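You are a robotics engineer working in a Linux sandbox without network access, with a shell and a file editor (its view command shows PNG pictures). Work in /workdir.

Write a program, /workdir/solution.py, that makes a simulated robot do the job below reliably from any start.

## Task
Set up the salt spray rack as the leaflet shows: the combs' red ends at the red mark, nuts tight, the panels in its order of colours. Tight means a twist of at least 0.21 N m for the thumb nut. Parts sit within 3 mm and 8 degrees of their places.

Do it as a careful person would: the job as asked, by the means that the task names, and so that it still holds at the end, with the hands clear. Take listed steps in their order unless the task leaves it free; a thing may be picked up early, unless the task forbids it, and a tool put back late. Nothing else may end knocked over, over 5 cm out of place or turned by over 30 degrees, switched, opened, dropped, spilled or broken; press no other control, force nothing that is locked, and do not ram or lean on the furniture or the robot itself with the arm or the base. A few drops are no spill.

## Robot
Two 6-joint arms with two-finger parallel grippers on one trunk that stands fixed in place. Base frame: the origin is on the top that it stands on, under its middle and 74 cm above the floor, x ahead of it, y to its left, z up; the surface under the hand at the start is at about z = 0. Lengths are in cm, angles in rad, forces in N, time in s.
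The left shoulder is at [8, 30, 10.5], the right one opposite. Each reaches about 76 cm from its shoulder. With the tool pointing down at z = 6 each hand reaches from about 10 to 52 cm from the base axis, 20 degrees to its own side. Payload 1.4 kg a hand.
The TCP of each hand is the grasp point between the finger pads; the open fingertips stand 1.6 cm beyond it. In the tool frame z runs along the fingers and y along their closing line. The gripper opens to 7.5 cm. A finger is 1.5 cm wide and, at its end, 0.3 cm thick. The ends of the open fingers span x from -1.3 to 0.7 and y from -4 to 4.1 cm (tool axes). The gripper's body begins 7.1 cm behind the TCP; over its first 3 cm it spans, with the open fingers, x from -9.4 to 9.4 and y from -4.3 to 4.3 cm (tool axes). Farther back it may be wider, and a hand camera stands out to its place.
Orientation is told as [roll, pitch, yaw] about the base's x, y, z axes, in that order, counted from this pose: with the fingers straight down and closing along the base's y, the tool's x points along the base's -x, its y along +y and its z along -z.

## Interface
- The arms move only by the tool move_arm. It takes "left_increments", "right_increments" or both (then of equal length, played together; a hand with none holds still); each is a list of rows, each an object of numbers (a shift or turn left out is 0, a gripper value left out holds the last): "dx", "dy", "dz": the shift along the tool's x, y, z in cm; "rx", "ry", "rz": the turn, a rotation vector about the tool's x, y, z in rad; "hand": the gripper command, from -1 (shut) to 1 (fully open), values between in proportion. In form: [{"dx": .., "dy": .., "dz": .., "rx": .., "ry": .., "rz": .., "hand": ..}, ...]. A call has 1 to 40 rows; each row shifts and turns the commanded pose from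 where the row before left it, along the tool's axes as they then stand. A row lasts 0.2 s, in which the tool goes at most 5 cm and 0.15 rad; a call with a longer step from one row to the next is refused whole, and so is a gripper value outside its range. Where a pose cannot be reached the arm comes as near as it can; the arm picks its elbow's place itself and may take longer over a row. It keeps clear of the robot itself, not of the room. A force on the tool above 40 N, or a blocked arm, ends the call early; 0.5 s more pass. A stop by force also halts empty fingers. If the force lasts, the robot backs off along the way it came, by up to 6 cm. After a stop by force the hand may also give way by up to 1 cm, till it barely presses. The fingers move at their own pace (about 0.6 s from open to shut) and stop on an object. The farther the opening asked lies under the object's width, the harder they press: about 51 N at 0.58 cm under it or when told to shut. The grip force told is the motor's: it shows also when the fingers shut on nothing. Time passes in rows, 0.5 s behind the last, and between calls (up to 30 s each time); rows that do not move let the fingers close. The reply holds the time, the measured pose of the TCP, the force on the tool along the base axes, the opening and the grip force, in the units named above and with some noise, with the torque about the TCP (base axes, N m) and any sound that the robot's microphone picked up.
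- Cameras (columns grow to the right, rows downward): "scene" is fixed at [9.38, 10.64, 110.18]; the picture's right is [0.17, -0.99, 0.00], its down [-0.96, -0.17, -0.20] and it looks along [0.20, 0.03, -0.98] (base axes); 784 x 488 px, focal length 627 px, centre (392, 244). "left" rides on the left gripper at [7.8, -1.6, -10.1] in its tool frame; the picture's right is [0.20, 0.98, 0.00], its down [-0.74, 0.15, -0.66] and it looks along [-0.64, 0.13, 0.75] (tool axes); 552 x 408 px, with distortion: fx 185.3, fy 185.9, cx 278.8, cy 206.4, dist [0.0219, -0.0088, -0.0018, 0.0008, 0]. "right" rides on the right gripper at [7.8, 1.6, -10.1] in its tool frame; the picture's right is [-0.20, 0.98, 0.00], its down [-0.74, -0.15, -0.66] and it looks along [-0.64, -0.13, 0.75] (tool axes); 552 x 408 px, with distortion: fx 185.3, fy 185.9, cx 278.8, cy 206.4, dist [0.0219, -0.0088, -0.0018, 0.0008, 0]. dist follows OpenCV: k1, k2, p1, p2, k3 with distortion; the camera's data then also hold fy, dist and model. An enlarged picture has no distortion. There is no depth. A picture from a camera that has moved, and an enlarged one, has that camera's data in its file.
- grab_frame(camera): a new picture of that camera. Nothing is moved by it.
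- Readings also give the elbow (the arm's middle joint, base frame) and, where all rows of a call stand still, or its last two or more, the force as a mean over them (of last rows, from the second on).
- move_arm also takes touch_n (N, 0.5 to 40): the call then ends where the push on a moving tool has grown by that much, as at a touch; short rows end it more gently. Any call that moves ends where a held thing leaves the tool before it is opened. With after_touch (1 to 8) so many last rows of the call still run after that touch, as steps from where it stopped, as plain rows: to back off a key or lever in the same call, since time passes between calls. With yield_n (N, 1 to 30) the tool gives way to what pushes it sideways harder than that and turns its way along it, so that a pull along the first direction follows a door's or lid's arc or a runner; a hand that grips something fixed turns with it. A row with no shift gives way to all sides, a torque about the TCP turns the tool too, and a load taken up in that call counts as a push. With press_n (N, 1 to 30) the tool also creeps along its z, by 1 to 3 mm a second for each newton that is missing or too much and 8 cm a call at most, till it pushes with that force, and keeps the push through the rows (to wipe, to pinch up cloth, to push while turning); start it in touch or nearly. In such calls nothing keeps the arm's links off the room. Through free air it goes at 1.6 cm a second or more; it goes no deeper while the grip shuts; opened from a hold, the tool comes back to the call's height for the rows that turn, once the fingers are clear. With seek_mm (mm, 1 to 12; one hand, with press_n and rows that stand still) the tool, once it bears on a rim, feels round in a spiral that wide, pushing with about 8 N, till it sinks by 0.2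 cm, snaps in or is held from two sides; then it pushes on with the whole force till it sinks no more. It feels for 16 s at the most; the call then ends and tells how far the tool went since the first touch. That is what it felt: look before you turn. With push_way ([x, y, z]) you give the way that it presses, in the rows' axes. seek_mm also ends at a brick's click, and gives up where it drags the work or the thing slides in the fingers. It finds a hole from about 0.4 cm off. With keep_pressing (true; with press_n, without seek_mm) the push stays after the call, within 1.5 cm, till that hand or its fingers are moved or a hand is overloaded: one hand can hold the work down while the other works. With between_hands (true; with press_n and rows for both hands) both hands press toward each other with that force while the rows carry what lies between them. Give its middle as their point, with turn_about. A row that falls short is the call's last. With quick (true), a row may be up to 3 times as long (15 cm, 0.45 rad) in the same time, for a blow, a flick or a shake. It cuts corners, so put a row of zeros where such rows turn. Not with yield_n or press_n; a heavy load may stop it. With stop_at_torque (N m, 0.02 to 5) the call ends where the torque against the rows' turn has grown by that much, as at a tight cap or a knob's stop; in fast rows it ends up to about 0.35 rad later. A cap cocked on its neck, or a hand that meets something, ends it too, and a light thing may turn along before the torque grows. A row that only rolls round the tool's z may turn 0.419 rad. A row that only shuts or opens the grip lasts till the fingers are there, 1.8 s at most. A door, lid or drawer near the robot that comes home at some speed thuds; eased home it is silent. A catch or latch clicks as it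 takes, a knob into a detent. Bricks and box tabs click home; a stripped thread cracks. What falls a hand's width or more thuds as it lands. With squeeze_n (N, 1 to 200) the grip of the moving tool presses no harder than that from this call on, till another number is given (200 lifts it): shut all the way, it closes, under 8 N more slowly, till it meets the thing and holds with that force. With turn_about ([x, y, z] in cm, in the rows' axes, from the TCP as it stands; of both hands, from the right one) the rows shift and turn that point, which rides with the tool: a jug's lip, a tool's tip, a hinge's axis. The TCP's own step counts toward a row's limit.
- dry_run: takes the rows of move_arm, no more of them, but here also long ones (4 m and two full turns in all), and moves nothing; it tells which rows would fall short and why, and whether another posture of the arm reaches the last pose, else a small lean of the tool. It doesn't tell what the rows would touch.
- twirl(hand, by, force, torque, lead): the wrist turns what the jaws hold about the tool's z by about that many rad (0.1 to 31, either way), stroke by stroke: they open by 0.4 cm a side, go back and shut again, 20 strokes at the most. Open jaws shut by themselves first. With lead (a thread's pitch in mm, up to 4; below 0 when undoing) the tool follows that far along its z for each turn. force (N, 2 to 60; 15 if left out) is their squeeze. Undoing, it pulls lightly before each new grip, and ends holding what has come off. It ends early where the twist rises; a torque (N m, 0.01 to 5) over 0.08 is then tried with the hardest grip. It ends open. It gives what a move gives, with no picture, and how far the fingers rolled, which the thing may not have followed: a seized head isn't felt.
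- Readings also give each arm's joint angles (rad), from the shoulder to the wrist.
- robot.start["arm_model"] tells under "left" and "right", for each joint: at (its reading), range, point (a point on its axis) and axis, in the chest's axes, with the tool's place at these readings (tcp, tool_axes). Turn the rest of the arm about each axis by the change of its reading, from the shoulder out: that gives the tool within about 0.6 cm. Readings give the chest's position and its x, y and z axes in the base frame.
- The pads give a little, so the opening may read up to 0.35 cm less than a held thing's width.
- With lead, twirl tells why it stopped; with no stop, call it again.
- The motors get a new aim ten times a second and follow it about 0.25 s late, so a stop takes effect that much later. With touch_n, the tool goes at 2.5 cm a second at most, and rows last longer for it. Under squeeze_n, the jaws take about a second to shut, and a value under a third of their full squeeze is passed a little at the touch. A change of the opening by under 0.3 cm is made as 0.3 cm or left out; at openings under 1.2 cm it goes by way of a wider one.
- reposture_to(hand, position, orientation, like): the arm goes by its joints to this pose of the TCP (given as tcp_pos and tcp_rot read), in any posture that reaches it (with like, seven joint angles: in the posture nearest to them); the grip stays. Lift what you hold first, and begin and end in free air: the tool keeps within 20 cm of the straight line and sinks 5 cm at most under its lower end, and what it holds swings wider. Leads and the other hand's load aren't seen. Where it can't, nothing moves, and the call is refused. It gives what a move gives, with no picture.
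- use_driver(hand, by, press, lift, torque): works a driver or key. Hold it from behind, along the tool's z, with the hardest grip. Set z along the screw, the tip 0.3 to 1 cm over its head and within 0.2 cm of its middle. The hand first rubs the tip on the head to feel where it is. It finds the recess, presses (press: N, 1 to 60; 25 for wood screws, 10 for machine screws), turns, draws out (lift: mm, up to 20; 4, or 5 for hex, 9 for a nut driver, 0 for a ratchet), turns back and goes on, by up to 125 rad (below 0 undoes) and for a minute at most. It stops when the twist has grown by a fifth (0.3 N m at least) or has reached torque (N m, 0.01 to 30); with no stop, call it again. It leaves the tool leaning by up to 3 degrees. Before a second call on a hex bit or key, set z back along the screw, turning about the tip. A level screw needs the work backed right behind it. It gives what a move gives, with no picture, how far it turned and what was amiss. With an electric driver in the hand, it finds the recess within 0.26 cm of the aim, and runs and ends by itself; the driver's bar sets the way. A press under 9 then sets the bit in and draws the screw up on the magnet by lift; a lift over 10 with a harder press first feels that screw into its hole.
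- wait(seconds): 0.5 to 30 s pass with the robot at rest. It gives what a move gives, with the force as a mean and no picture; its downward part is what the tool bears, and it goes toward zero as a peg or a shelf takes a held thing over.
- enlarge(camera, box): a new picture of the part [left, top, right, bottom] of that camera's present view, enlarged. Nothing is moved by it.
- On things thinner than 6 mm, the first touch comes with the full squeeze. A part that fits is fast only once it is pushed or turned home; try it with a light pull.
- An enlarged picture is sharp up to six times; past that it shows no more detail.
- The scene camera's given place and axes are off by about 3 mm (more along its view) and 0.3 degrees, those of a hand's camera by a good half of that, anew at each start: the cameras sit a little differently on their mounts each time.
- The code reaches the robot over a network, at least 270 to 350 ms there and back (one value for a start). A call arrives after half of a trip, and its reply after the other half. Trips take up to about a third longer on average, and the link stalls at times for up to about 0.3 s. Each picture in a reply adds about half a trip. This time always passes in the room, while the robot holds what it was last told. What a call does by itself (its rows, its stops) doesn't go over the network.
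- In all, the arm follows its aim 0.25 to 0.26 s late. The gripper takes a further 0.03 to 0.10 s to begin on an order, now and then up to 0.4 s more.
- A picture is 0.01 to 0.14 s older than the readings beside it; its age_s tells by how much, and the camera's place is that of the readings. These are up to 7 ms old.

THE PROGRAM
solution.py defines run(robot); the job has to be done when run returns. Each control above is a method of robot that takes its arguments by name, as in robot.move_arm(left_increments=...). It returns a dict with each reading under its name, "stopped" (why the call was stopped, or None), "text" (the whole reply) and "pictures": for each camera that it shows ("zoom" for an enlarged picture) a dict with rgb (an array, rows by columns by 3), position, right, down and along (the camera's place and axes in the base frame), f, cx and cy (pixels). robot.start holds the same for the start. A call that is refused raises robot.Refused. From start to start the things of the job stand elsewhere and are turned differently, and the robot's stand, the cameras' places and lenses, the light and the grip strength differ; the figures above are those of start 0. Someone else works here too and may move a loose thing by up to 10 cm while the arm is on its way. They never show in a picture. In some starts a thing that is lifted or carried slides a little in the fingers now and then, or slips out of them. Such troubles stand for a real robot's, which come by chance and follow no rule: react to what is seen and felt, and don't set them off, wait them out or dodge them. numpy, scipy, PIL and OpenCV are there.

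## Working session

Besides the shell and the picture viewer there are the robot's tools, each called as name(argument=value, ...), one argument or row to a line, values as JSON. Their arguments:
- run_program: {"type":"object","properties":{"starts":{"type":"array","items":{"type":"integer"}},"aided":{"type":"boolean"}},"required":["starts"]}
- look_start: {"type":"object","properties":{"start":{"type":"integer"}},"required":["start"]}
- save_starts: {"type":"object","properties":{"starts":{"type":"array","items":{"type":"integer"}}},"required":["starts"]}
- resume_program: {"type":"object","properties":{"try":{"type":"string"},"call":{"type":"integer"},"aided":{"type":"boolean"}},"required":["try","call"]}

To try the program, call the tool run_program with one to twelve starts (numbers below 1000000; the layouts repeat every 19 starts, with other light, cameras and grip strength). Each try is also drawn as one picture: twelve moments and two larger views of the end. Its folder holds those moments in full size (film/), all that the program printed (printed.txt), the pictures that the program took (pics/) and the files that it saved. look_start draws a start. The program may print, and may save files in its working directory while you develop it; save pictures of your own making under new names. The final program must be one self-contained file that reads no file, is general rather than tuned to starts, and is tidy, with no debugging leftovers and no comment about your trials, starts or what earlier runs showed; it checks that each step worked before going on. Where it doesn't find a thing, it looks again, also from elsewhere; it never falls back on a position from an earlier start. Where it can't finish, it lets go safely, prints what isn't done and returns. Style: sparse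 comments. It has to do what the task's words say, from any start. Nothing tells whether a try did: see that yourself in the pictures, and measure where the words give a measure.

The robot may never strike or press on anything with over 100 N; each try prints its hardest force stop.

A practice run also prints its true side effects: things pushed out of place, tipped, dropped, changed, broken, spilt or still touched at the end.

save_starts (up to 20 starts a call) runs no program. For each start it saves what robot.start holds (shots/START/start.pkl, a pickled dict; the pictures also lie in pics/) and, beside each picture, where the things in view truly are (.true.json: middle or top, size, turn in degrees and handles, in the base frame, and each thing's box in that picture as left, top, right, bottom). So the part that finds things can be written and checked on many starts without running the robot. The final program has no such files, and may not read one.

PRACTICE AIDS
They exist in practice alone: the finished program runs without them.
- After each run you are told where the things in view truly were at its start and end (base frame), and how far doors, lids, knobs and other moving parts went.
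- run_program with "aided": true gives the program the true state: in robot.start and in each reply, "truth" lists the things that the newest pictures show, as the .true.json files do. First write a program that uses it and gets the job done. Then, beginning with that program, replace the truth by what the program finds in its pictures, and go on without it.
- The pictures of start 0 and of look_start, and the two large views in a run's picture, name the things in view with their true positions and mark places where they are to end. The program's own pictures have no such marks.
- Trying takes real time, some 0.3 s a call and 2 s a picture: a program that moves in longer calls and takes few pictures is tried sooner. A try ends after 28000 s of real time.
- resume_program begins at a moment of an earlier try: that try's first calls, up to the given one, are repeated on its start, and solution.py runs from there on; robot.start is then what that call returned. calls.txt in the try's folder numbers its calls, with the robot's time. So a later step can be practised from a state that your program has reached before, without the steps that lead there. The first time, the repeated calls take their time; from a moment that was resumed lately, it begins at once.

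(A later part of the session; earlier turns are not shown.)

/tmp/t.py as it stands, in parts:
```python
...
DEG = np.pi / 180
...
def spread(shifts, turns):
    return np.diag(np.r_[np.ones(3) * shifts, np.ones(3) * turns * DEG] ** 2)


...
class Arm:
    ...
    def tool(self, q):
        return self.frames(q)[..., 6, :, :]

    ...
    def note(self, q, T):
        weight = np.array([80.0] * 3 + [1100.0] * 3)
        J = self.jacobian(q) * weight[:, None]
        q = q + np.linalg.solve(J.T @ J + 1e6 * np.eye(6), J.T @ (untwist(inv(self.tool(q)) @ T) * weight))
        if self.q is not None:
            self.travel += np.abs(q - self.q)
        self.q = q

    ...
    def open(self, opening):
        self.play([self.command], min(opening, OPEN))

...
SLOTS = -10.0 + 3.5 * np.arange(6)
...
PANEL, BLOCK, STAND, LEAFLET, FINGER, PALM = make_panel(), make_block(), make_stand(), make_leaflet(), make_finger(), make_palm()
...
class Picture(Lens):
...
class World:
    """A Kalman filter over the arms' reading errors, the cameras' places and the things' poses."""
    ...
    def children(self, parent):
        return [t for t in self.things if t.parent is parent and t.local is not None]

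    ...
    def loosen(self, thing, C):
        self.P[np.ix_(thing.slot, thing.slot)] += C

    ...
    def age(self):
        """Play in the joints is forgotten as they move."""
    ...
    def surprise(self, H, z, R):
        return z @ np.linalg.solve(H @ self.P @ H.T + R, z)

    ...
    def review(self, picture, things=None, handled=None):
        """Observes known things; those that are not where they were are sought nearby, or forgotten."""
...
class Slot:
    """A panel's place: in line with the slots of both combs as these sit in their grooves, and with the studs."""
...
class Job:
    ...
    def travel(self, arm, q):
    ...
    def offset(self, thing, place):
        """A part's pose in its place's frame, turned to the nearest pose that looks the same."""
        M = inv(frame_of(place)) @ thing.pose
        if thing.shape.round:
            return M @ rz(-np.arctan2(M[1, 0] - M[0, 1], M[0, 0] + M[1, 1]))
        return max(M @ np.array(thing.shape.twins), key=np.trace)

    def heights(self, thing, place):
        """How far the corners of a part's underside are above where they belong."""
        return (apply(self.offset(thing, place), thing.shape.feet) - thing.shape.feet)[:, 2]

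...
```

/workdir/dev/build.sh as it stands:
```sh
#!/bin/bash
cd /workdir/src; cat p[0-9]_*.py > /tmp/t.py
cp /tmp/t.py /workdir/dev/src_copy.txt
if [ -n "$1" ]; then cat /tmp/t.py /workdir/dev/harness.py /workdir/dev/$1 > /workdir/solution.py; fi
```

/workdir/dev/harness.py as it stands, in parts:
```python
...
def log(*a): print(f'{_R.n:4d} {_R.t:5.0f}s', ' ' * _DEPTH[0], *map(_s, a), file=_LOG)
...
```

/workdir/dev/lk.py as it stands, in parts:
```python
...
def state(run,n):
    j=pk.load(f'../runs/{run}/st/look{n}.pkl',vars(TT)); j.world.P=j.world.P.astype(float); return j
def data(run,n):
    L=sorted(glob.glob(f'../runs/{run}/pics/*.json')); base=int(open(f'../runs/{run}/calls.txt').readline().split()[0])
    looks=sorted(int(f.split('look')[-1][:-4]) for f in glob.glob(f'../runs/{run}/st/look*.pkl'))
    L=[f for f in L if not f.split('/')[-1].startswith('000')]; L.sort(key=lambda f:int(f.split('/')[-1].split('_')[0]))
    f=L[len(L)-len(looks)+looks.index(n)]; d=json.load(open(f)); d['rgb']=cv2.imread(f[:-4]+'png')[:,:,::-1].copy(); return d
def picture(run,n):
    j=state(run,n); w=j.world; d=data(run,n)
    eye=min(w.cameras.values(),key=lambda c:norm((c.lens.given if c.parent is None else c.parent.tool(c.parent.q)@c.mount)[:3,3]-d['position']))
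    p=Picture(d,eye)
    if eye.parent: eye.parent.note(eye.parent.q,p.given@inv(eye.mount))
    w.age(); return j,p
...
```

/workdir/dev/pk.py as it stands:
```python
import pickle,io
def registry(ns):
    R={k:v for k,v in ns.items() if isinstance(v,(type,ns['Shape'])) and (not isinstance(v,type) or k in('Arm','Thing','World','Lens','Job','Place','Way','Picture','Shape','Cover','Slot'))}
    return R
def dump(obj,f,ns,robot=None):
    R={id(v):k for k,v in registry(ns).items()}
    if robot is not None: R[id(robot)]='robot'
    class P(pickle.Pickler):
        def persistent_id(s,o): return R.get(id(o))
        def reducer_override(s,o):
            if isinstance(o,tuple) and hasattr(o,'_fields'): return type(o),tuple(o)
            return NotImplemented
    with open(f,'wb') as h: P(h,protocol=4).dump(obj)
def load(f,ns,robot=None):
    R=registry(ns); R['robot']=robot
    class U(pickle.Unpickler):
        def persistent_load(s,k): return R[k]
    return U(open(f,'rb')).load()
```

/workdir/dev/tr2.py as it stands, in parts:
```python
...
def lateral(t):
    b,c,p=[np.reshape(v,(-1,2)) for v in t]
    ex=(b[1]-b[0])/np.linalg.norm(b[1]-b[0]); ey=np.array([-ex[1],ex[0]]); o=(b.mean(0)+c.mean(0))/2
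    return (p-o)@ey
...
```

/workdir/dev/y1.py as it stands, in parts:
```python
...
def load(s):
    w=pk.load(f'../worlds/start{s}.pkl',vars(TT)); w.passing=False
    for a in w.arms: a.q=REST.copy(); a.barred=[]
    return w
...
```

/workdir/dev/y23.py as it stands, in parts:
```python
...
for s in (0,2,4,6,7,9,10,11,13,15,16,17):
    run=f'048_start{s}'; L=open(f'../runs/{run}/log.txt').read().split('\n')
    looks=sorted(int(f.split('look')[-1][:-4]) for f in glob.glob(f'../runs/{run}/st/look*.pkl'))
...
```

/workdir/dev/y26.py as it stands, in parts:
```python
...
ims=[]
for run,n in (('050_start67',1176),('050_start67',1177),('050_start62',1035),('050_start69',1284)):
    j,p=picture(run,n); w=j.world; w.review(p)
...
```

```bash
cd /workdir; head -70 runs/050_start61/log.txt | sed -E 's/ +/ /g' | cut -c1-330; sed -n 175,208p src/p2_shapes*; cat dev/tr2.py | head -30
```

```text
 0 0s survey*
 1 1s resync left
 4 5s resync right
 7 9s found leaflet0 [55.55 26.57 0. ]
 7 9s found funnel3 [ 44.28 -19.34 -0.08]
 7 9s found funnel4 [22.86 -0.51 -0.1 ]
 7 9s found comb7 [46.75 44.11 -0. ]
 7 9s found comb8 [44.34 7.49 -0. ]
 7 9s found nut9 [14.68 -1.08 0. ]
 7 9s found nut10 [ 8.79 -6.53 0. ]
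 7 9s found bar11 [35.4 -7.33 0.5 ]
 7 9s found bar12 [ 28.44 -31.03 0.5 ]
 7 9s found stand13 [29.63 51.29 -0. ]
 7 9s look scene {}
 8 9s found cylinder5 [34.23 0.14 -0. ]
 8 9s found cylinder6 [54.42 -4.12 -0. ]
 8 9s look scene zoom {leaflet0:True funnel3:True funnel4:True comb8:True nut9:True nut10:True bar11:True bar12:True}
 9 9s forget stand13
 9 9s found block2 [28.46 51.58 -0. ]
 9 9s found stand13 [ 34.31 -19.2 -0. ]
 9 9s look scene zoom {leaflet0:True funnel3:True funnel4:True cylinder5:True cylinder6:True comb7:True comb8:True nut9:True nut10:True bar11:True stand13:True}
 10 9s look scene zoom {leaflet0:True block2:True comb7:True comb8:True panel14:True panel15:True panel16:True panel17:True panel18:True panel19:True}
 12 24s travel left [17.67 16.48 24.29] [-49. -28. 9. -8. -1. 0.]
 13 24s found base1 [31.09 22.1 -0. ]
 13 24s look left {leaflet0:True funnel3:True funnel4:True cylinder5:True cylinder6:True comb7:True comb8:True nut9:True nut10:True bar11:True bar12:True stand13:True}
 15 29s travel left [23.18 30.58 23.92] [ 0. -29. 9. -8. 0. -1.]
 16 29s look left {leaflet0:True base1:True block2:True funnel3:True cylinder5:True cylinder6:True comb7:True comb8:True bar11:True panel14:True panel15:True panel16:True panel17:True panel18:True panel19:False}
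 18 34s travel left [18.11 42.47 23.95] [ 48. -28. 9. -8. 0. 0.]
 19 34s look left {leaflet0:True base1:True block2:True comb7:True panel14:True panel15:True panel16:True panel17:True panel18:True panel19:False}
 19 34s park left
 21 38s travel left [23.25 30.07 24.13] [ -0. -29. 9. -8. -0. -0.]
 23 42s travel right [ 17.88 -16.59 23.98] [ 49. -28. 9. -8. -0. -0.]
 24 42s look right {leaflet0:True base1:True block2:True funnel3:True funnel4:True cylinder5:True cylinder6:True comb8:True nut9:True bar11:True bar12:True stand13:True panel14:True panel15:True panel16:True panel17:True panel18:True}
 26 46s travel right [ 23.36 -30.14 23.81] [ 0. -29. 9. -8. 0. 0.]
 27 46s look right {leaflet0:True funnel3:True cylinder5:True cylinder6:True comb8:True bar11:True bar12:True stand13:True}
 27 46s park right
 27 46s colour_order*
 27 46s look_at [28.43 51.49 6. ] 10
 27 46s park right
 28 48s open 7.50 -> 7.50
 30 52s travel left [20.67 59.23 16.3 ] [ 68. 11. -7. -16. -10. -11.]
 31 52s look left {leaflet0:True block2:True comb7:True panel14:True panel15:True panel16:True panel17:True panel18:True}
 32 52s look left zoom {leaflet0:True block2:True comb7:True panel14:True panel15:True panel16:True panel17:True panel18:True}
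 32 52s look_at [28.43 51.46 5.99] 10
 32 52s park right
 33 55s open 7.50 -> 7.50
 35 58s travel left [20.32 54.71 15.57] [ 62. -0. 6. -20. 3. 21.]
 36 58s look left {block2:True comb7:True panel14:True panel15:True panel16:True panel17:True}
 37 58s look left zoom {block2:True comb7:True panel14:True panel15:True panel16:True panel17:True}
 37 58s look_at [28.44 51.46 5.98] 10
 37 58s park right
 38 61s open 7.50 -> 7.50
 40 64s travel left [22.34 49.75 18.37] [ 61. -25. 25. -35. -16. -5.]
 41 64s look left {leaflet0:True block2:True comb7:True panel14:True panel15:True panel16:True panel17:True panel18:True panel19:False}
 42 64s look left zoom {leaflet0:True block2:True comb7:True panel14:True panel15:True panel16:True panel17:True panel18:True panel19:False}
 42 64s look_at [28.4 51.46 5.98] 10
 42 64s park right
 43 67s open 7.50 -> 7.50
 45 71s travel left [23.69 50.41 20.22] [ 65. -38. 38. -52. -16. 39.]
 46 71s look left {block2:True comb7:True panel14:True panel15:True panel16:True panel17:True}
 47 71s look left zoom {block2:True comb7:True panel14:True panel15:True panel16:True panel17:True panel18:True}
 47 71s look_at [28.37 51.47 5.98] 10
 47 71s park right
 48 74s open 7.50 -> 7.50
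 50 76s travel left [25.4 50.2 17.39] [ 68. -24. 34. -44. -22. 55.]
 51 76s look left {base1:True block2:True comb7:True panel14:True panel15:True panel16:True panel17:True panel18:True panel19:False}
 52 76s look left zoom {base1:True block2:True comb7:True panel14:True panel15:True panel16:True panel17:True panel18:True panel19:False}
 52 76s look_at [28.39 51.5 5.97] 10
 52 76s park right
 53 79s open 7.50 -> 7.50


def make_funnel():
    s = Shape("funnel", 2)
    s.solid(lathe([(0.43, 3.0), (2.9, 7.0), (2.9, 7.8)]), ORANGE, crease=-1, above=3.1)
    s.solid(lathe([(0.35, 0), (0.43, 3.0)], n=16), ORANGE, crease=-1)
    s.outline(circle(2.9, 7.8), ORANGE)
    s.outline(circle(2.75, 7.8), DARKER)
    s.anchor, s.colour, s.pitch, s.round = np.array([0, 0, 6.3]), ORANGE, 10 * DEG, True
    s.spot(lathe([(2.5, 7.4), (1.5, 5.3)], n=8), ORANGE, 0.75)
    s.spot(grid([0], [0], (0.5, 1.5, 2.5, 3.5)), ORANGE, 0.25)
    s.spot(np.vstack([lathe([(4.2, 7.6), (3.4, 3.0)], n=8)]), ORANGE, -0.6)
    s.ball(circle(2.35, 7.3, n=14), 0.65)
    s.ball(np.array([(0, 0, 5.9)]), 1.9)
    s.ball(np.array([(0, 0, 4.3)]), 1.1)
    s.ball(grid([0], [0], np.linspace(0.4, 3, 5)), 0.45)
    s.rests += [shift(z=0.33) @ rx(np.pi / 2 - np.arctan(2.55 / 7)), shift(z=7.8) @ rx(np.pi)]
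    s.lift = 0.4
    return s


def make_panel():
    s = Shape("panel", 6)
    s.solid(box(-0.1, 0.1, -3.5, 3.5, 0, 10), SOLID)
    s.anchor, s.colour, s.pitch = np.array([0, 0, 5.0]), SOLID, 8 * DEG
    s.spot(grid([0], (-3, -1, 1, 3), np.linspace(0.5, 9.5, 5)), SOLID, 1)
    s.spot(np.vstack([grid([0], (-4.3, 4.3), (1, 4, 6, 9)), grid([0], (-2, 2), (-0.8, 10.8))]), SOLID, -0.8)
    s.ball(grid([0], np.linspace(-3.25, 3.25, 8), np.linspace(0.25, 9.75, 11)), 0.3)
    s.rests = [shift(z=0.1) @ ry(np.pi / 2)]
    s.twins = [np.eye(4), rz(np.pi)]
    s.patches = [grid([0], np.linspace(-3, 3, 9), np.linspace(3.5, 9.4, 9))]
    return s


import numpy as np,sys
T={
40:([29.6,44.6,29.0,16.9],[31.6,30.7,27.1,30.8],[29.4,38.9,29.4,35.4,29.3,31.9,29.4,28.4,29.3,24.9,29.0,21.4]),
42:([27.0,35.7,27.6,8.0],[29.4,21.9,25.1,21.8],[27.1,30.0,27.1,26.5,27.4,23.0,27.4,19.5,27.4,16.0,27.4,12.5]),
43:([29.4,45.6,29.8,18.0],[27.4,31.8,31.7,31.9],[29.6,39.9,29.5,36.4,29.5,32.9,29.5,29.4,29.6,25.9,29.7,22.4]),
45:([18.8,-10.6,17.9,-38.2],[16.2,-24.3,20.6,-24.5],[18.8,-16.3,18.5,-19.8,18.6,-23.3,18.5,-26.8,18.3,-30.3,18.2,-33.8]),
47:([21.6,46.3,20.4,18.9],[23.2,32.5,18.8,32.6],[21.4,40.7,21.3,37.2,21.1,33.7,21.0,30.2,20.9,26.7,20.8,23.2]),
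49:([21.2,-5.6,25.5,-32.8],[21.2,-19.5,25.6,-18.9],[22.0,-11.2,22.6,-14.6,23.1,-18.1,23.8,-21.5,25.7,-26.8,24.9,-28.5]),
52:([26.9,35.6,27.5,8.0],[29.4,21.8,25.1,21.7],[27.0,29.9,27.1,26.4,27.1,22.9,27.3,19.4,27.4,15.9,27.4,12.4]),
53:([23.1,-19.6,24.2,7.9],[25.9,-5.8,21.5,-5.7],[23.3,-13.9,23.6,-10.4,23.6,-6.9,23.9,-3.4,23.9,0.1,24.2,3.6]),
54:([23.1,-16.9,25.0,10.5],[21.8,-3.0,26.2,-3.3],[23.6,-11.3,23.8,-7.8,24.0,-4.3,24.3,-0.8,24.5,2.7,24.8,6.2]),
60:([24.2,23.7,19.8,-3.5],[24.2,9.8,19.9,10.5],[23.4,18.2,22.8,14.7,22.1,11.3,21.6,7.8,21.0,4.4,20.5,0.9]),
63:([26.6,36.5,28.0,9.0],[25.1,22.7,29.4,22.9],[26.9,30.9,27.0,27.4,27.3,23.9,27.4,20.4,27.6,16.9,27.8,13.4])}
def lateral(t):
    b,c,p=[np.reshape(v,(-1,2)) for v in t]
    ex=(b[1]-b[0])/np.linalg.norm(b[1]-b[0]); ey=np.array([-ex[1],ex[0]]); o=(b.mean(0)+c.mean(0))/2
    return (p-o)@ey
if __name__=='__main__':
    for s in T: print(s,lateral(T[s]).round(2))
    print(np.mean([lateral(T[s]) for s in T if s!=49]),np.std([lateral(T[s]) for s in T if s!=49]))
```

```bash
cd /workdir/dev; export OMP_NUM_THREADS=1 OPENBLAS_NUM_THREADS=1; ./build.sh; python lk.py 050_start61 10 16 19 41; ls ../view/s.png; cat viz.py | head -40
```

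```text
../view/s.png
import sys; sys.path.insert(0,'/tmp')
from t import *
import t as TT
import pickle,time,glob
np.set_printoptions(precision=2,suppress=True,linewidth=200)
NAMES={'rack base':'base','slotted comb':'comb','clamp bar':'bar','thumb nut':'nut','fog cylinder':'cylinder','fog funnel':'funnel','funnel stand':'stand','panel block':'block'}
def middle(t):
    V=apply(t.pose,np.vstack(t.shape.corners)); return (V.max(0)+V.min(0))/2
def overlay(w,p,k=1.5,things=None):
    im=cv2.resize(p.rgb,None,fx=k,fy=k,interpolation=cv2.INTER_CUBIC)
    for t in things or w.known():
        c=Contour(p,t.shape,inv(p.eye.pose)@t.pose,w.cover(p.eye,[t]))
        for u in c.U: im[int(u[1]*k),int(u[0]*k)]=(255,0,255)
    return im
def tile(ims,cols,name='s',width=None):
    if width: ims=[cv2.resize(i,(width,int(width*i.shape[0]/i.shape[1])),interpolation=cv2.INTER_AREA) for i in ims]
    H=max(i.shape[0] for i in ims); W=max(i.shape[1] for i in ims)
    g=[np.pad(i,((0,H-i.shape[0]),(0,W-i.shape[1]),(0,0))) for i in ims]
    while len(g)%cols: g.append(g[0]*0)
    cv2.imwrite(f'/workdir/view/{name}.png',np.vstack([np.hstack(g[i:i+cols]) for i in range(0,len(g),cols)])[:,:,::-1])
def fitview(p,fit,k=2,pad=25):
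    im=cv2.resize(p.rgb,None,fx=k,fy=k,interpolation=cv2.INTER_CUBIC); c=fit.contour
    for u,m in zip(c.U,fit.met): cv2.circle(im,(int(u[0]*k),int(u[1]*k)),1,(0,255,0) if m else (255,0,255),-1)
    lo=np.maximum(c.U.min(0)-pad,0)*k; hi=(c.U.max(0)+pad)*k
    return im[int(lo[1]):int(hi[1]),int(lo[0]):int(hi[0])]
```

View /workdir/view/s.png

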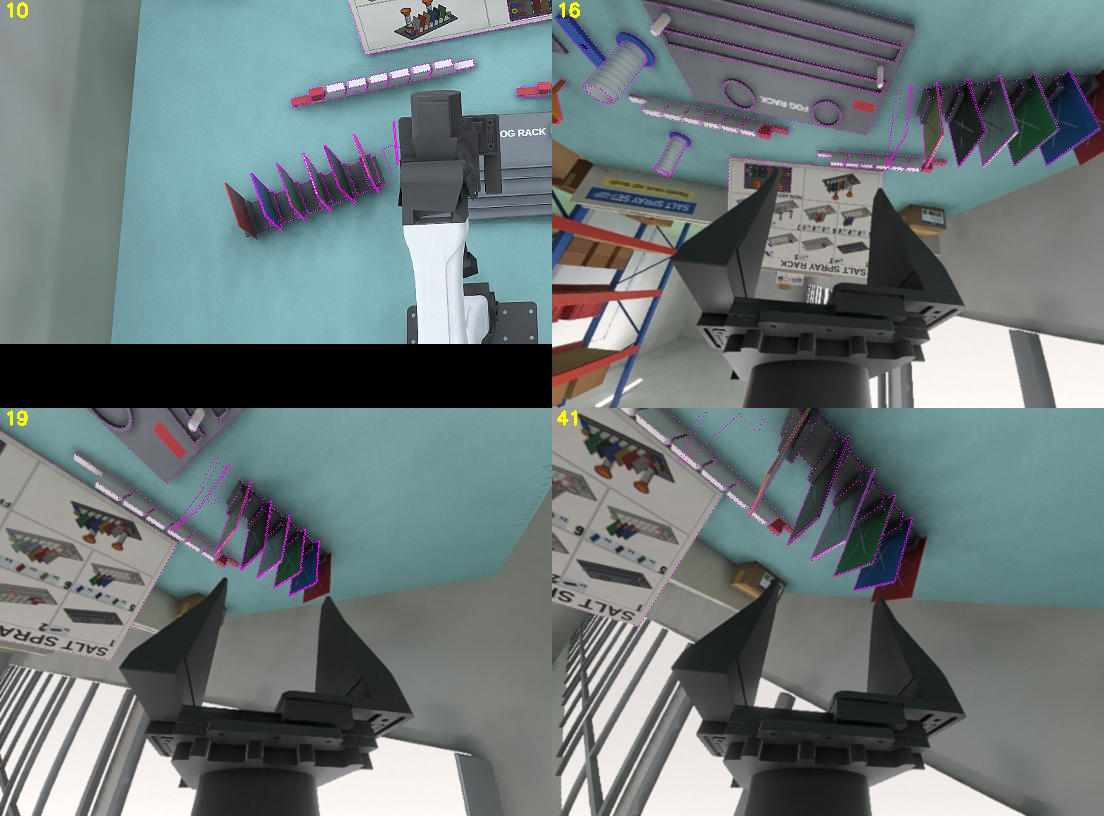

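```bash
cd /workdir; for d in runs/04[4-9]_* runs/05*; do [ -f $d/log.txt ] && echo $d $(awk '/deliver/{exit} /look /' $d/log.txt | grep -o "panel[0-9]*:False" | sort | uniq -c | tr '\n' ' ') "looks:" $(awk '/deliver/{exit} /look /' $d/log.txt | wc -l); done; cat > dev/y27.py <<'E'
from lk import *
def show(run,n,idx):
    j,p=picture(run,n); w=j.world; t=w.things[idx]; slot=Slot(w,SLOTS[j.order.index(t)])
    upd=w.update; obs=w.observe; F=TT.Fit
    def observe(pic,thing,*a,**k):
        if thing is not t: return obs(pic,thing,*a,**k)
        class G(F):
            def __init__(s,*a,**k):
                F.__init__(s,*a,**k)
                if s.points: print('   fit q %.2f pts %d'%(s.quality,s.points),s.shifted[:3].round(2),(s.shifted[3:]/DEG).round(1),'sd',np.sqrt(np.diag(s.noise))[:3].round(2), 'dist %.0f'%norm(s.M[:3,3]))
        TT.Fit=G
        def update(H,z,R): print('   surprise %.1f'%w.surprise(H,z,R),'R',np.sqrt(np.diag(R))[:3].round(2),'HPH',np.sqrt(np.diag(H@w.P@H.T))[:3].round(2),'own',np.sqrt(np.diag(w.P)[t.slot])[:3].round(2)); upd(H,z,R)
        w.update=update; a0=j.offset(t,slot)[:3,3].round(2); r=obs(pic,thing,*a,**k); w.update=upd; TT.Fit=F
        print(run,n,t,p.eye.name,'f %.0f'%p.focal[0],r,a0,'->',j.offset(t,slot)[:3,3].round(2)); return r
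    w.observe=observe; w.review(p)
for run,ns,idx in (('050_start67',(1176,1177,1275,1276),15),('050_start62',(1035,1036),18),('050_start69',(1284,1285),14)):
    for n in ns: show(run,n,idx)
E
cd dev; export OMP_NUM_THREADS=1 OPENBLAS_NUM_THREADS=1; python y27.py
```

```text
runs/044_start30 looks: 9
runs/044_start33 looks: 9
runs/044_start34 looks: 10
runs/044_start37 looks: 11
runs/044_start38 looks: 9
runs/044_start39 looks: 9
runs/044_start41 looks: 11
runs/044_start44 looks: 9
runs/044_start46 looks: 11
runs/044_start48 looks: 9
runs/044_start50 looks: 9
runs/044_start51 looks: 9
runs/045_start44 looks: 0
runs/046_start44 looks: 0
runs/047_start40 looks: 9
runs/047_start42 looks: 9
runs/047_start43 looks: 9
runs/047_start45 looks: 9
runs/047_start47 looks: 9
runs/047_start49 looks: 32
runs/047_start52 looks: 9
runs/047_start53 looks: 10
runs/047_start54 looks: 12
runs/047_start55 looks: 9
runs/047_start60 looks: 9
runs/047_start63 looks: 9
runs/048_start0 looks: 9
runs/048_start10 looks: 23
runs/048_start11 looks: 9
runs/048_start13 looks: 9
runs/048_start15 looks: 10
runs/048_start16 looks: 22
runs/048_start17 looks: 11
runs/048_start2 looks: 9
runs/048_start4 looks: 9
runs/048_start6 looks: 9
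runs/048_start7 looks: 9
runs/048_start9 looks: 9
runs/050_start56 looks: 11
runs/050_start61 8 panel14:False 8 panel15:False 21 panel19:False looks: 59
runs/050_start62 looks: 9
runs/050_start64 looks: 9
runs/050_start67 looks: 9
runs/050_start69 looks: 9
runs/050_start70 looks: 9
runs/050_start71 looks: 11
   fit q 0.64 pts 132 [-0.04 -0.14  0.17] [-0.1  0.2 -0. ] sd [0.06 0.07 0.12] dist 28
   fit q 0.78 pts 134 [-0.23 -0.34  0.57] [0.4 0.6 0.9] sd [0.05 0.07 0.12] dist 27
   surprise 18.8 R [0.06 0.08 0.12] HPH [0.1  0.1  0.11] own [0.1 0.1 0.1]
050_start67 1176 blue panel right f 185 True [-0.06 -0.16  0.03] -> [-0.12 -0.29  0.23]
   fit q 0.74 pts 134 [-0.23 -0.31  0.5 ] [ 0.  -0.3 -0.6] sd [0.05 0.06 0.1 ] dist 27
   fit q 0.77 pts 133 [ 0.02 -0.06  0.04] [ 0.4 -0.9 -1. ] sd [0.04 0.06 0.1 ] dist 27
   surprise 17.9 R [0.06 0.07 0.1 ] HPH [0.05 0.05 0.07] own [0.05 0.05 0.07]
050_start67 1177 blue panel right f 254 True [-0.14 -0.3   0.23] -> [-0.2  -0.4   0.39]
   fit q 0.71 pts 133 [-0.02 -0.02  0.03] [-0.3  0.6  0. ] sd [0.04 0.07 0.13] dist 28
   fit q 0.93 pts 132 [-0.21 -0.32  0.58] [-0.6  1.1  0.4] sd [0.04 0.07 0.13] dist 28
   surprise 18.1 R [0.05 0.08 0.13] HPH [0.1  0.1  0.11] own [0.1 0.1 0.1]
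050_start67 1275 blue panel right f 185 True [-0.05  0.05  0.06] -> [-0.14 -0.06  0.24]
   fit q 0.94 pts 134 [-0.13 -0.23  0.49] [-0.1 -0.2 -0.3] sd [0.03 0.06 0.12] dist 28
   surprise 12.0 R [0.05 0.07 0.13] HPH [0.04 0.05 0.08] own [0.04 0.05 0.08]
050_start67 1276 blue panel right f 238 True [-0.16 -0.07  0.23] -> [-0.18 -0.13  0.36]
   fit q 0.68 pts 125 [-0.26 -0.22  0.4 ] [-0.   0.3  0.1] sd [0.04 0.04 0.07] dist 25
   fit q 0.93 pts 126 [-0.29 -0.24  0.48] [0.1 0.3 0.4] sd [0.03 0.03 0.06] dist 25
   surprise 19.6 R [0.05 0.05 0.08] HPH [0.11 0.11 0.11] own [0.11 0.11 0.11]
050_start62 1035 blue panel left f 185 True [-0.03 -0.    0.03] -> [-0.19 -0.15  0.31]
   fit q 0.72 pts 149 [-0.13 -0.13  0.23] [-0.4 -0.1 -0.3] sd [0.03 0.02 0.05] dist 25
   fit q 0.80 pts 144 [ 0.15  0.09 -0.25] [-0.2 -0.5 -0.7] sd [0.03 0.03 0.05] dist 25
   surprise 11.4 R [0.04 0.04 0.06] HPH [0.04 0.04 0.06] own [0.05 0.04 0.06]
050_start62 1036 blue panel left f 285 True [-0.18 -0.15  0.3 ] -> [-0.24 -0.22  0.42]
   fit q 0.75 pts 132 [-0.06 -0.04  0.15] [-0.   0.4 -0.1] sd [0.05 0.07 0.1 ] dist 26
   fit q 0.95 pts 132 [-0.18 -0.18  0.32] [-0.1  0.8  0.7] sd [0.05 0.07 0.09] dist 25
   surprise 9.5 R [0.06 0.07 0.1 ] HPH [0.1 0.1 0.1] own [0.1 0.1 0.1]
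050_start69 1284 gold panel left f 185 True [-0.07 -0.05 -0.02] -> [-0.15 -0.11  0.13]
   fit q 0.98 pts 132 [-0.12 -0.15  0.25] [ 0.2 -0.2 -0.3] sd [0.04 0.07 0.09] dist 25
   surprise 5.4 R [0.05 0.07 0.09] HPH [0.04 0.05 0.07] own [0.04 0.05 0.07]
050_start69 1285 gold panel left f 233 True [-0.16 -0.11  0.12] -> [-0.19 -0.15  0.21]
```

```bash
cd /workdir; cat dev/y24.py; sed -n 1,110p src/p1_arm*; ls runs/050_start56; grep -n "inspect\*\|INSPECT\|look " runs/050_start67/log.txt | tail -24 | cut -c1-120
```

```text
from lk import *
from tr2 import T as TR, lateral
import re
rows=[]
for s in TR:
    if s==49: continue
    run=f'047_start{s}'
    looks=sorted(int(f.split('look')[-1][:-4]) for f in glob.glob(f'../runs/{run}/st/look*.pkl'))
    j,p=picture(run,looks[-1]); w=j.world
    def est(): return np.array([j.offset(q,j.placed.get(q) or Slot(w,x))[1,3] for q,x in zip(j.order,SLOTS)])
    before=est(); w.review(p,[w.base,*w.children(w.base)]); after=est(); tr=lateral(TR[s])
    sy=Slot(w,0).pose[1,3]-STUD_Y
    print(s,'slot y %.2f'%sy,'true',tr.round(2),'est-true',(after-tr).round(2),'d',(after-before).round(2))
    rows.append((tr,before,after,np.full(6,sy)))
R=np.array(rows)
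print('true',R[:,0].mean(),R[:,0].std())
for k,n in ((1,'before'),(2,'after')): d=R[:,k]-R[:,0]; print(n,'bias',d.mean().round(3),'sd',d.std().round(3),'within-run sd',(d-d.mean(1,keepdims=True)).std().round(3))
d=R[:,2]+R[:,3]-R[:,0]; print('base frame',d.mean(),d.std())


# ---------------------------------------------------------------- arms

DOWN = ry(np.pi)
LINKS = [(2, 0, 0), (0, 0, 26.4), (24.5, 0, 6), (0, 0, -7.4), (0, 0, 0)]
AXES = [2, 1, 1, 1, 0, 2]
FLANGE = shift(-4.4, 0, -16.63) @ DOWN
LOW = np.array([-2.4, -1.45, -1.4, -3.0, -1.4, -1.98])
HIGH = np.array([2.4, 1.98, 1.41, -0.09, 1.4, 1.98])
FRICTION = np.array([0.55, 1.1, 0.9, 0.95, 0.75, 0.8]) * DEG
LEVERS = np.array([32.0, 35, 30, 22, 15, 9])
OPEN = 7.5
REST = np.array([0, -0.5, 0.15, -0.14, 0, 0])


class Arm:
    def __init__(self, robot, name):
        self.robot, self.name = robot, name
        self.side = 1 if name == "left" else -1
        self.root = np.array([6.0, 30.0 * self.side, 10.5])
        self.held = self.family = None
        self.travel, self.errors = np.zeros(6), np.zeros(24)
        self.q = None
        self.read(robot.start)
        self.command, self.synced, self.barred = self.q.copy(), False, []
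        self.lag_fit = np.zeros((6, 4))
        self.lag_fit[:, 1] = FRICTION
        self.lag_cov = np.tile(np.diag([0.15, 0.3, 0.5, 0.4]) ** 2 * DEG ** 2, (6, 1, 1))
        self.boost = np.zeros((2, 6))

    def frames(self, q):
        F = [shift(*self.root) @ rz(q[..., 0])]
        for j, link in enumerate(LINKS, 1):
            F.append(F[-1] @ shift(*link) @ turn(AXES[j], q[..., j]))
        return np.stack(F + [F[-1] @ FLANGE], -3)

    def tool(self, q):
        return self.frames(q)[..., 6, :, :]

    def jacobian(self, q):
        """Twist of the tool, in its own axes, for each joint."""
        F = inv(self.tool(q)) @ self.frames(q)[:6]
        axes = F[np.arange(6), :3, AXES]
        return np.vstack([np.cross(F[:, :3, 3], axes).T, axes.T])

    def solve(self, T):
        W = T @ inv(FLANGE)
        w = W[..., :3, 3] - self.root
        swing = np.arctan2(w[..., 1], w[..., 0])
        M = rz(-swing) @ W
        pitch = np.arctan2(M[..., 0, 2], M[..., 2, 2])
        pitch = np.where(pitch > 2.2, pitch - 2 * np.pi, pitch)
        lean, roll = -np.arcsin(np.clip(M[..., 1, 2], -1, 1)), np.arctan2(M[..., 1, 0], M[..., 1, 1])
        r, z = np.hypot(w[..., 0], w[..., 1]) - 2 + 7.4 * np.sin(pitch), w[..., 2] + 7.4 * np.cos(pitch)
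        upper, fore = 26.4, np.hypot(24.5, 6)
        bend = np.arccos(np.clip((r * r + z * z - upper ** 2 - fore ** 2) / (2 * upper * fore), -1, 1))
        shoulder = np.arctan2(r, z) - np.arctan2(fore * np.sin(bend), upper + fore * np.cos(bend))
        elbow = bend - np.arctan2(24.5, 6)
        q = np.stack([swing, shoulder, elbow, pitch - shoulder - elbow, lean, roll], -1)
        return q, np.minimum(bend - 0.45, (np.hypot(w[..., 0], w[..., 1]) - 6) / 20)

    @staticmethod
    def loads(q):
        """Rough gravity moment on each joint, 1 being a large one."""
        level, pitch = q[..., 1] + q[..., 2], q[..., 1:4].sum(-1)
        wrist = -0.8 * np.sin(pitch)
        elbow = 0.82 * np.cos(level) + 0.2 * np.sin(level) + 0.5 * wrist
        side = -0.35 * np.sin(q[..., 4]) * np.cos(pitch)
        return np.stack([0 * side, 0.88 * np.sin(q[..., 1]) + 0.6 * elbow, elbow, wrist, side, 0 * side], -1)

    def true_angles(self, q):
        offset, sag, play, _ = self.errors.reshape(4, 6)
        return q + offset + play + sag * self.loads(q)

    def mounting(self):
        return shift(*self.root) @ twist(self.errors[18:]) @ shift(*-self.root)

    def true_frames(self, q):
        return self.mounting() @ self.frames(self.true_angles(q))

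    def true_tool(self, q=None):
        return self.true_frames(self.q if q is None else q)[..., 6, :, :]

    def reach(self, T):
        """Readings at which the tool truly has these poses, and how far inside the limits they lie."""
        true, room = self.solve(inv(self.mounting()) @ T)
        q = 2 * true - self.true_angles(true)
        q += true - self.true_angles(q)
        return q, np.where(self.bars(q), -1, np.minimum(room, np.minimum(q - LOW, HIGH - q).min(-1)))

    def bars(self, Q):
        """Which postures are close to one that the robot has kept from."""
        close = np.zeros(Q.shape[:-1], bool)
        for q in self.barred:
            close |= norm((Q - q) * LEVERS, axis=-1) < min(3.0, 0.7 * norm((self.q - q) * LEVERS))
        return close

    def read(self, reply):
        n, s = self.name, self.side
        a = self.angles = list(reply[n + "_joint angles"])
        q = np.array([-s * a[0], a[1], a[3] - np.pi / 2, a[4] - np.pi / 2, s * (a[5] - np.pi / 2), s * a[6]])
        roll, pitch, yaw = reply[n + "_tcp_rot"]
        T = shift(*reply[n + "_tcp_pos"]) @ rz(yaw) @ ry(pitch) @ rx(roll) @ DOWN
        self.note(q, T)
        self.width = reply[n + "_width"]
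        self.torque = np.array(reply[n + "_ft_torque"])

    def note(self, q, T):
        weight = np.array([80.0] * 3 + [1100.0] * 3)
calls.txt
film
film.png
log.txt
pics
printed.txt
solution.py
st
1371:1467  2384s     look right zoom {base1:True bar12:True funnel3:True}
1375:1470  2389s     look right zoom {base1:True comb7:True nut10:True bar12:True silver panel17:True funnel3:True}
1384:1480  2402s      look right zoom {base1:True comb7:True nut10:True bar12:True red panel14:True silver panel17:True 
1390:1485  2408s     look right zoom {base1:True funnel3:True comb7:True comb8:True nut10:True bar12:True red panel14:Tr
1399:1489  2416s     look right  {base1:True funnel4:True cylinder6:True comb8:True nut9:True bar11:True stand13:True gr
1400:1490  2416s     look right zoom {funnel4:True}
1402:1493  2422s     look right zoom {funnel4:True}
1414:1504  2439s     look right  {leaflet0:True base1:True funnel3:True funnel4:True cylinder5:True cylinder6:True}
1415:1505  2439s     look right zoom {base1:True funnel3:True cylinder5:True cylinder6:True funnel4:True}
1419:1508  2444s     look right zoom {base1:True cylinder6:True funnel4:True}
1428:1519  2459s      look right zoom {base1:True cylinder6:True blue panel15:True green panel16:True black panel18:True
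1434:1524  2465s     look right zoom {base1:True funnel4:True cylinder6:True}
1436:1524  2465s  inspect*
1441:1528  2474s    look right  {base1:True block2:True funnel3:True cylinder5:True comb7:True comb8:True nut10:True bar
1442:1529  2474s    look right zoom {base1:True block2:True funnel3:True cylinder5:True comb7:True comb8:True nut10:True
1447:1533  2486s    look right  {leaflet0:True base1:True funnel4:True cylinder6:True comb7:True bar11:True stand13:True
1448:1534  2486s    look right zoom {leaflet0:True base1:True funnel4:True cylinder6:True comb7:True bar11:True stand13:
1451:1538  2494s   look scene zoom {base1:True funnel3:True funnel4:True cylinder5:True cylinder6:True comb7:True comb8:
1452:1538  2494s   INSPECT black panel18 [-0.1  -0.1   0.18] [ 0.31  2.59 -0.11] h 0.20 ok
1453:1538  2494s   INSPECT gold panel19 [-0.04 -0.11  0.04] [-0.25  2.4   0.03] h 0.06 ok
1454:1538  2494s   INSPECT red panel14 [-0.04 -0.04  0.06] [ 0.15  2.59 -0.4 ] h 0.07 ok
1455:1538  2494s   INSPECT silver panel17 [-0.04  0.04  0.02] [ 0.26  2.66 -0.51] h 0.04 ok
1456:1538  2494s   INSPECT green panel16 [-0.06  0.02  0.08] [ 0.24  2.62 -0.28] h 0.10 ok
1457:1538  2494s   INSPECT blue panel15 [-0.04  0.08  0.04] [ 0.19  2.61 -0.4 ] h 0.05 ok
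```

```bash
cd /workdir/dev; export OMP_NUM_THREADS=1 OPENBLAS_NUM_THREADS=1; tail -5 ../runs/050_start56/printed.txt | cut -c1-300; nproc; cat > y28.py <<'E'
from lk import *
from tr2 import T as TR, lateral
import re, multiprocessing as mp
def inspects(run):
    out=[]; cur=None
    for l in open(f'../runs/{run}/log.txt'):
        f=l.split()
        if len(f)>2 and f[2]=='inspect*': cur=[]; out.append(cur)
        elif len(f)>2 and f[2]=='deliver*': cur=None
        elif cur is not None and len(f)>2 and f[2]=='look': cur.append(int(f[0]))
    return out
def replay(run,ns,variant):
    j=state(run,ns[0]); w=j.world
    slack=World.slack
    if variant>=1: w.slack=lambda t,leeway=1.0: leeway**2*w.IN_SLOT if t.shape is PANEL and isinstance(t.parent,Thing) and leeway<=1 else slack(w,t,leeway)
    TT.VAR=variant
    for n in ns:
        o=state(run,n); d=data(run,n)
        for a,b in zip(w.arms,o.world.arms): a.q,a.travel,a.width=b.q,b.travel.copy(),b.width
        eye=min(w.cameras.values(),key=lambda c:norm((c.lens.given if c.parent is None else c.parent.tool(c.parent.q)@c.mount)[:3,3]-d['position']))
        p=Picture(d,eye)
        if eye.parent: eye.parent.note(eye.parent.q,p.given@inv(eye.mount))
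        w.age()
        if eye.parent: w.review(p)
        else:
            for q in w.children(w.base): w.loosen(q,spread([0,0.1,0],0)*(q.shape is PANEL))
            w.review(p,[w.base,*w.children(w.base)])
    return np.array([np.r_[j.offset(q,Slot(w,x))[:3,3],j.heights(q,Slot(w,x)).max()] for q,x in zip(j.order,SLOTS)])
def one(a):
    run,k,v=a
    return replay(run,inspects(run)[k],v)
if __name__=='__main__':
    S=[s for s in TR if s!=49]; V=list(map(int,sys.argv[1:]))
    with mp.Pool(4) as pool:
        for v in V:
            R=np.array(pool.map(one,[(f'047_start{s}',-1,v) for s in S])); tr=np.array([lateral(TR[s]) for s in S]); d=R[:,:,1]-tr
            print('variant',v,'bias %.3f sd %.3f within %.3f max %.2f'%(d.mean(),d.std(),(d-d.mean(1,keepdims=True)).std(),np.abs(d-d.mean()).max()),'h mean %.3f max %.2f'%(R[:,:,3].mean(),R[:,:,3].max()),'x',R[:,:,0].mean().round(3),R[:,:,0].std().round(3))
            jobs=[(f'050_start{s}',k,v) for s in (56,62,64,67,69,70,71) for k in range(len(inspects(f'050_start{s}')))]
            R=np.array(pool.map(one,jobs)); print('  050: inspects',len(R),'h>0.22:',(R[:,:,3]>0.22).sum(),'xy>0.22:',(norm(R[:,:,:2],axis=2)>0.22).sum(),'h mean %.3f'%R[:,:,3].mean(),'y mean %.3f sd %.3f'%(R[:,:,1].mean(),R[:,:,1].std()))
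E
time python y28.py 0 1
```

```text
trying anew: the left arm was stopped: stopped in row 7 (left hand): the held thing left the tool; the commanded pose is now the measured one
the comb has left the hand
trying anew: the left arm was stopped: stopped in row 21 (left hand): the held thing left the tool; the commanded pose is now the measured one
the red panel does not sit well
missing [] 1112
1
variant 0 bias -0.009 sd 0.044 within 0.037 max 0.10 h mean 0.016 max 0.13 x -0.058 0.04
  050: inspects 24 h>0.22: 8 xy>0.22: 8 h mean 0.063 y mean -0.008 sd 0.115
variant 1 bias -0.007 sd 0.044 within 0.036 max 0.09 h mean 0.012 max 0.11 x -0.057 0.033
  050: inspects 24 h>0.22: 0 xy>0.22: 4 h mean 0.041 y mean 0.000 sd 0.108
real	1m36.982s
user	3m7.067s
sys	0m3.009s
```

```bash
cd /workdir; grep -n "^class Slot" -B3 -A22 src/p6*; sed -n 1,16p src/p2*; grep -n "def make_comb" -A26 src/p2*; python - <<'E'
import json
d=json.load(open('/workdir/start0/pics/000_scene.true.json')) if __import__('os').path.exists('/workdir/start0/pics/000_scene.true.json') else None
print(str(d)[:1500])
E
ls shots | head -3; ls shots/0 shots/0/pics 2>/dev/null
```

```text
71-Way = namedtuple("Way", "cost arm family twin opening")
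72-
73-
74:class Slot:
75-    """A panel's place: in line with the slots of both combs as these sit in their grooves, and with the studs."""
76-
77-    def __init__(self, world, x):
78-        self.world, self.parent, self.depth, self.x = world, world.base, HANDLING[PANEL].depth, x
79-
80-    @property
81-    def pose(self):
82-        combs, bars = (np.array([t.local[:2, 3] for t in self.world.all(shape)]) for shape in (COMB, BAR))
83-        a, b = np.clip(combs[np.argsort(-combs[:, 1]), 0], -0.15, 0.15)
84-        y = np.clip((combs[:, 1].mean() + 2 * bars[:, 1].mean()) / 3, STUD_Y - 0.12, STUD_Y + 0.05)
85-        return shift(self.x + (a + b) / 2, y, PLATE + 0.8) @ rz((b - a) / (GROOVES[0] - GROOVES[1])) @ ry(LEAN)
86-
87-
88-def frame_of(place):
89-    return place.parent.pose @ place.pose if place.parent else place.pose
90-
91-
92-def lift_for(place):
93-    return (place.depth + 1.2) * frame_of(place)[:3, 2] if place.parent else 3 * UP
94-
95-
96-def lift_of(thing):


# ---------------------------------------------------------------- shapes

LIGHTER, DARKER, PLAIN, SOLID, WHITE, DARK, RED, BLUE, YELLOW, ORANGE, PAINT = range(-2, 9)
PLATE = 1.4
GROOVES = (-1.5, -5.9)
STUD_X, STUD_Y, STUD_TOP = 13.8, -3.7, 4.9
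RING_X, RING_Y = 7.5, 5.1
LEAN = 20 * DEG
SLOTS = -10.0 + 3.5 * np.arange(6)
BLOCK_SLOTS = -10.0 + 4.0 * np.arange(6)
PAGE = shift(z=0.3) @ rx(60 * DEG)


def box(x0, x1, y0, y1, z0, z1):
101:def make_comb():
102-    s = Shape("comb", 2)
103-    profile = [(-15, 0), (-15, 1), (-11.6, 1), (-11.6, 3.2)]
104-    for x in SLOTS:
105-        mouth, throat = x + 2.4 * np.tan(LEAN), x + 2.0 * np.tan(LEAN)
106-        profile += [(mouth - 0.35, 3.2), (throat - 0.15, 2.8), (x - 0.15, 0.8), (x + 0.15, 0.8), (throat + 0.15, 2.8),
107-                    (mouth + 0.35, 3.2)]
108-    P = np.array([(x, 0, z) for x, z in profile + [(11.6, 3.2), (11.6, 1), (15, 1), (15, 0)]], float)
109-    across = np.array([0, 0.6, 0])
110-    normals = np.cross(unit(np.roll(P, -1, 0) - P), [0, 1, 0])
111-    for a, b, n, before in zip(P, np.roll(P, -1, 0), normals, np.roll(normals, 1, 0)):
112-        in_slot = max(abs(a[0]), abs(b[0])) < 11 and min(a[2], b[2]) < 3
113-        colour = RED if max(a[0], b[0]) < -9.4 and min(a[2], b[2]) > 0.9 else WHITE if min(a[2], b[2]) > 0.9 else PLAIN
114-        for k in (-1, 1):
115-            s.edge(a + k * across, b + k * across, n, k * unit(across), 1, PLAIN if in_slot else colour, -n - k * across)
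116-        if abs(a[0]) > 11 or a[2] > 3:
117-            s.edge(a - across, a + across, n, before, 1, PLAIN, -n - before)
118-    s.solid(box(-15, 15, -0.6, 0.6, 0, 1))
119-    s.solid(box(-11.6, 11.6, -0.6, 0.6, 0, 3.2))
120-    s.anchor, s.colour, s.pitch = np.array([-10.6, 0, 2.6]), RED, 1.5 * DEG
121-    s.spot(np.array([(-14, 0, 0.9), (-12.7, 0, 0.9), (-10.6, 0, 2.2), (-10.6, 0, 3.1)]), RED, 0.35)
122-    s.spot(np.vstack([grid(SLOTS + 2.6, [0], [3.2]), [(13.5, 0, 1)]]), WHITE, 0.35)
123-    s.spot(grid(np.linspace(-8, 14, 8), [0], [0.9]), SOLID, 0.3)
124-    s.spot(grid(np.linspace(-12, 12, 7), (-3.5, 3.5), [1.6]), WHITE, -0.4)
125-    s.spot(np.array([(-17, 0, 1), (-11, -3.5, 1.6), (-11, 3.5, 1.6), (-6, 0, 2)]), RED, -0.3)
126-    s.ball(grid(np.linspace(-14.5, 14.5, 30), [0], [0.55]), 0.6)
127-    s.ball(grid(np.linspace(-11, 11, 23), [0], [2.6]), 0.7)
None
0
1
10
shots/0:
pics
start.pkl

shots/0/pics:
000_left.json
000_left.png
000_left.true.json
000_right.json
000_right.png
000_right.true.json
000_scene.json
000_scene.png
000_scene.true.json
```

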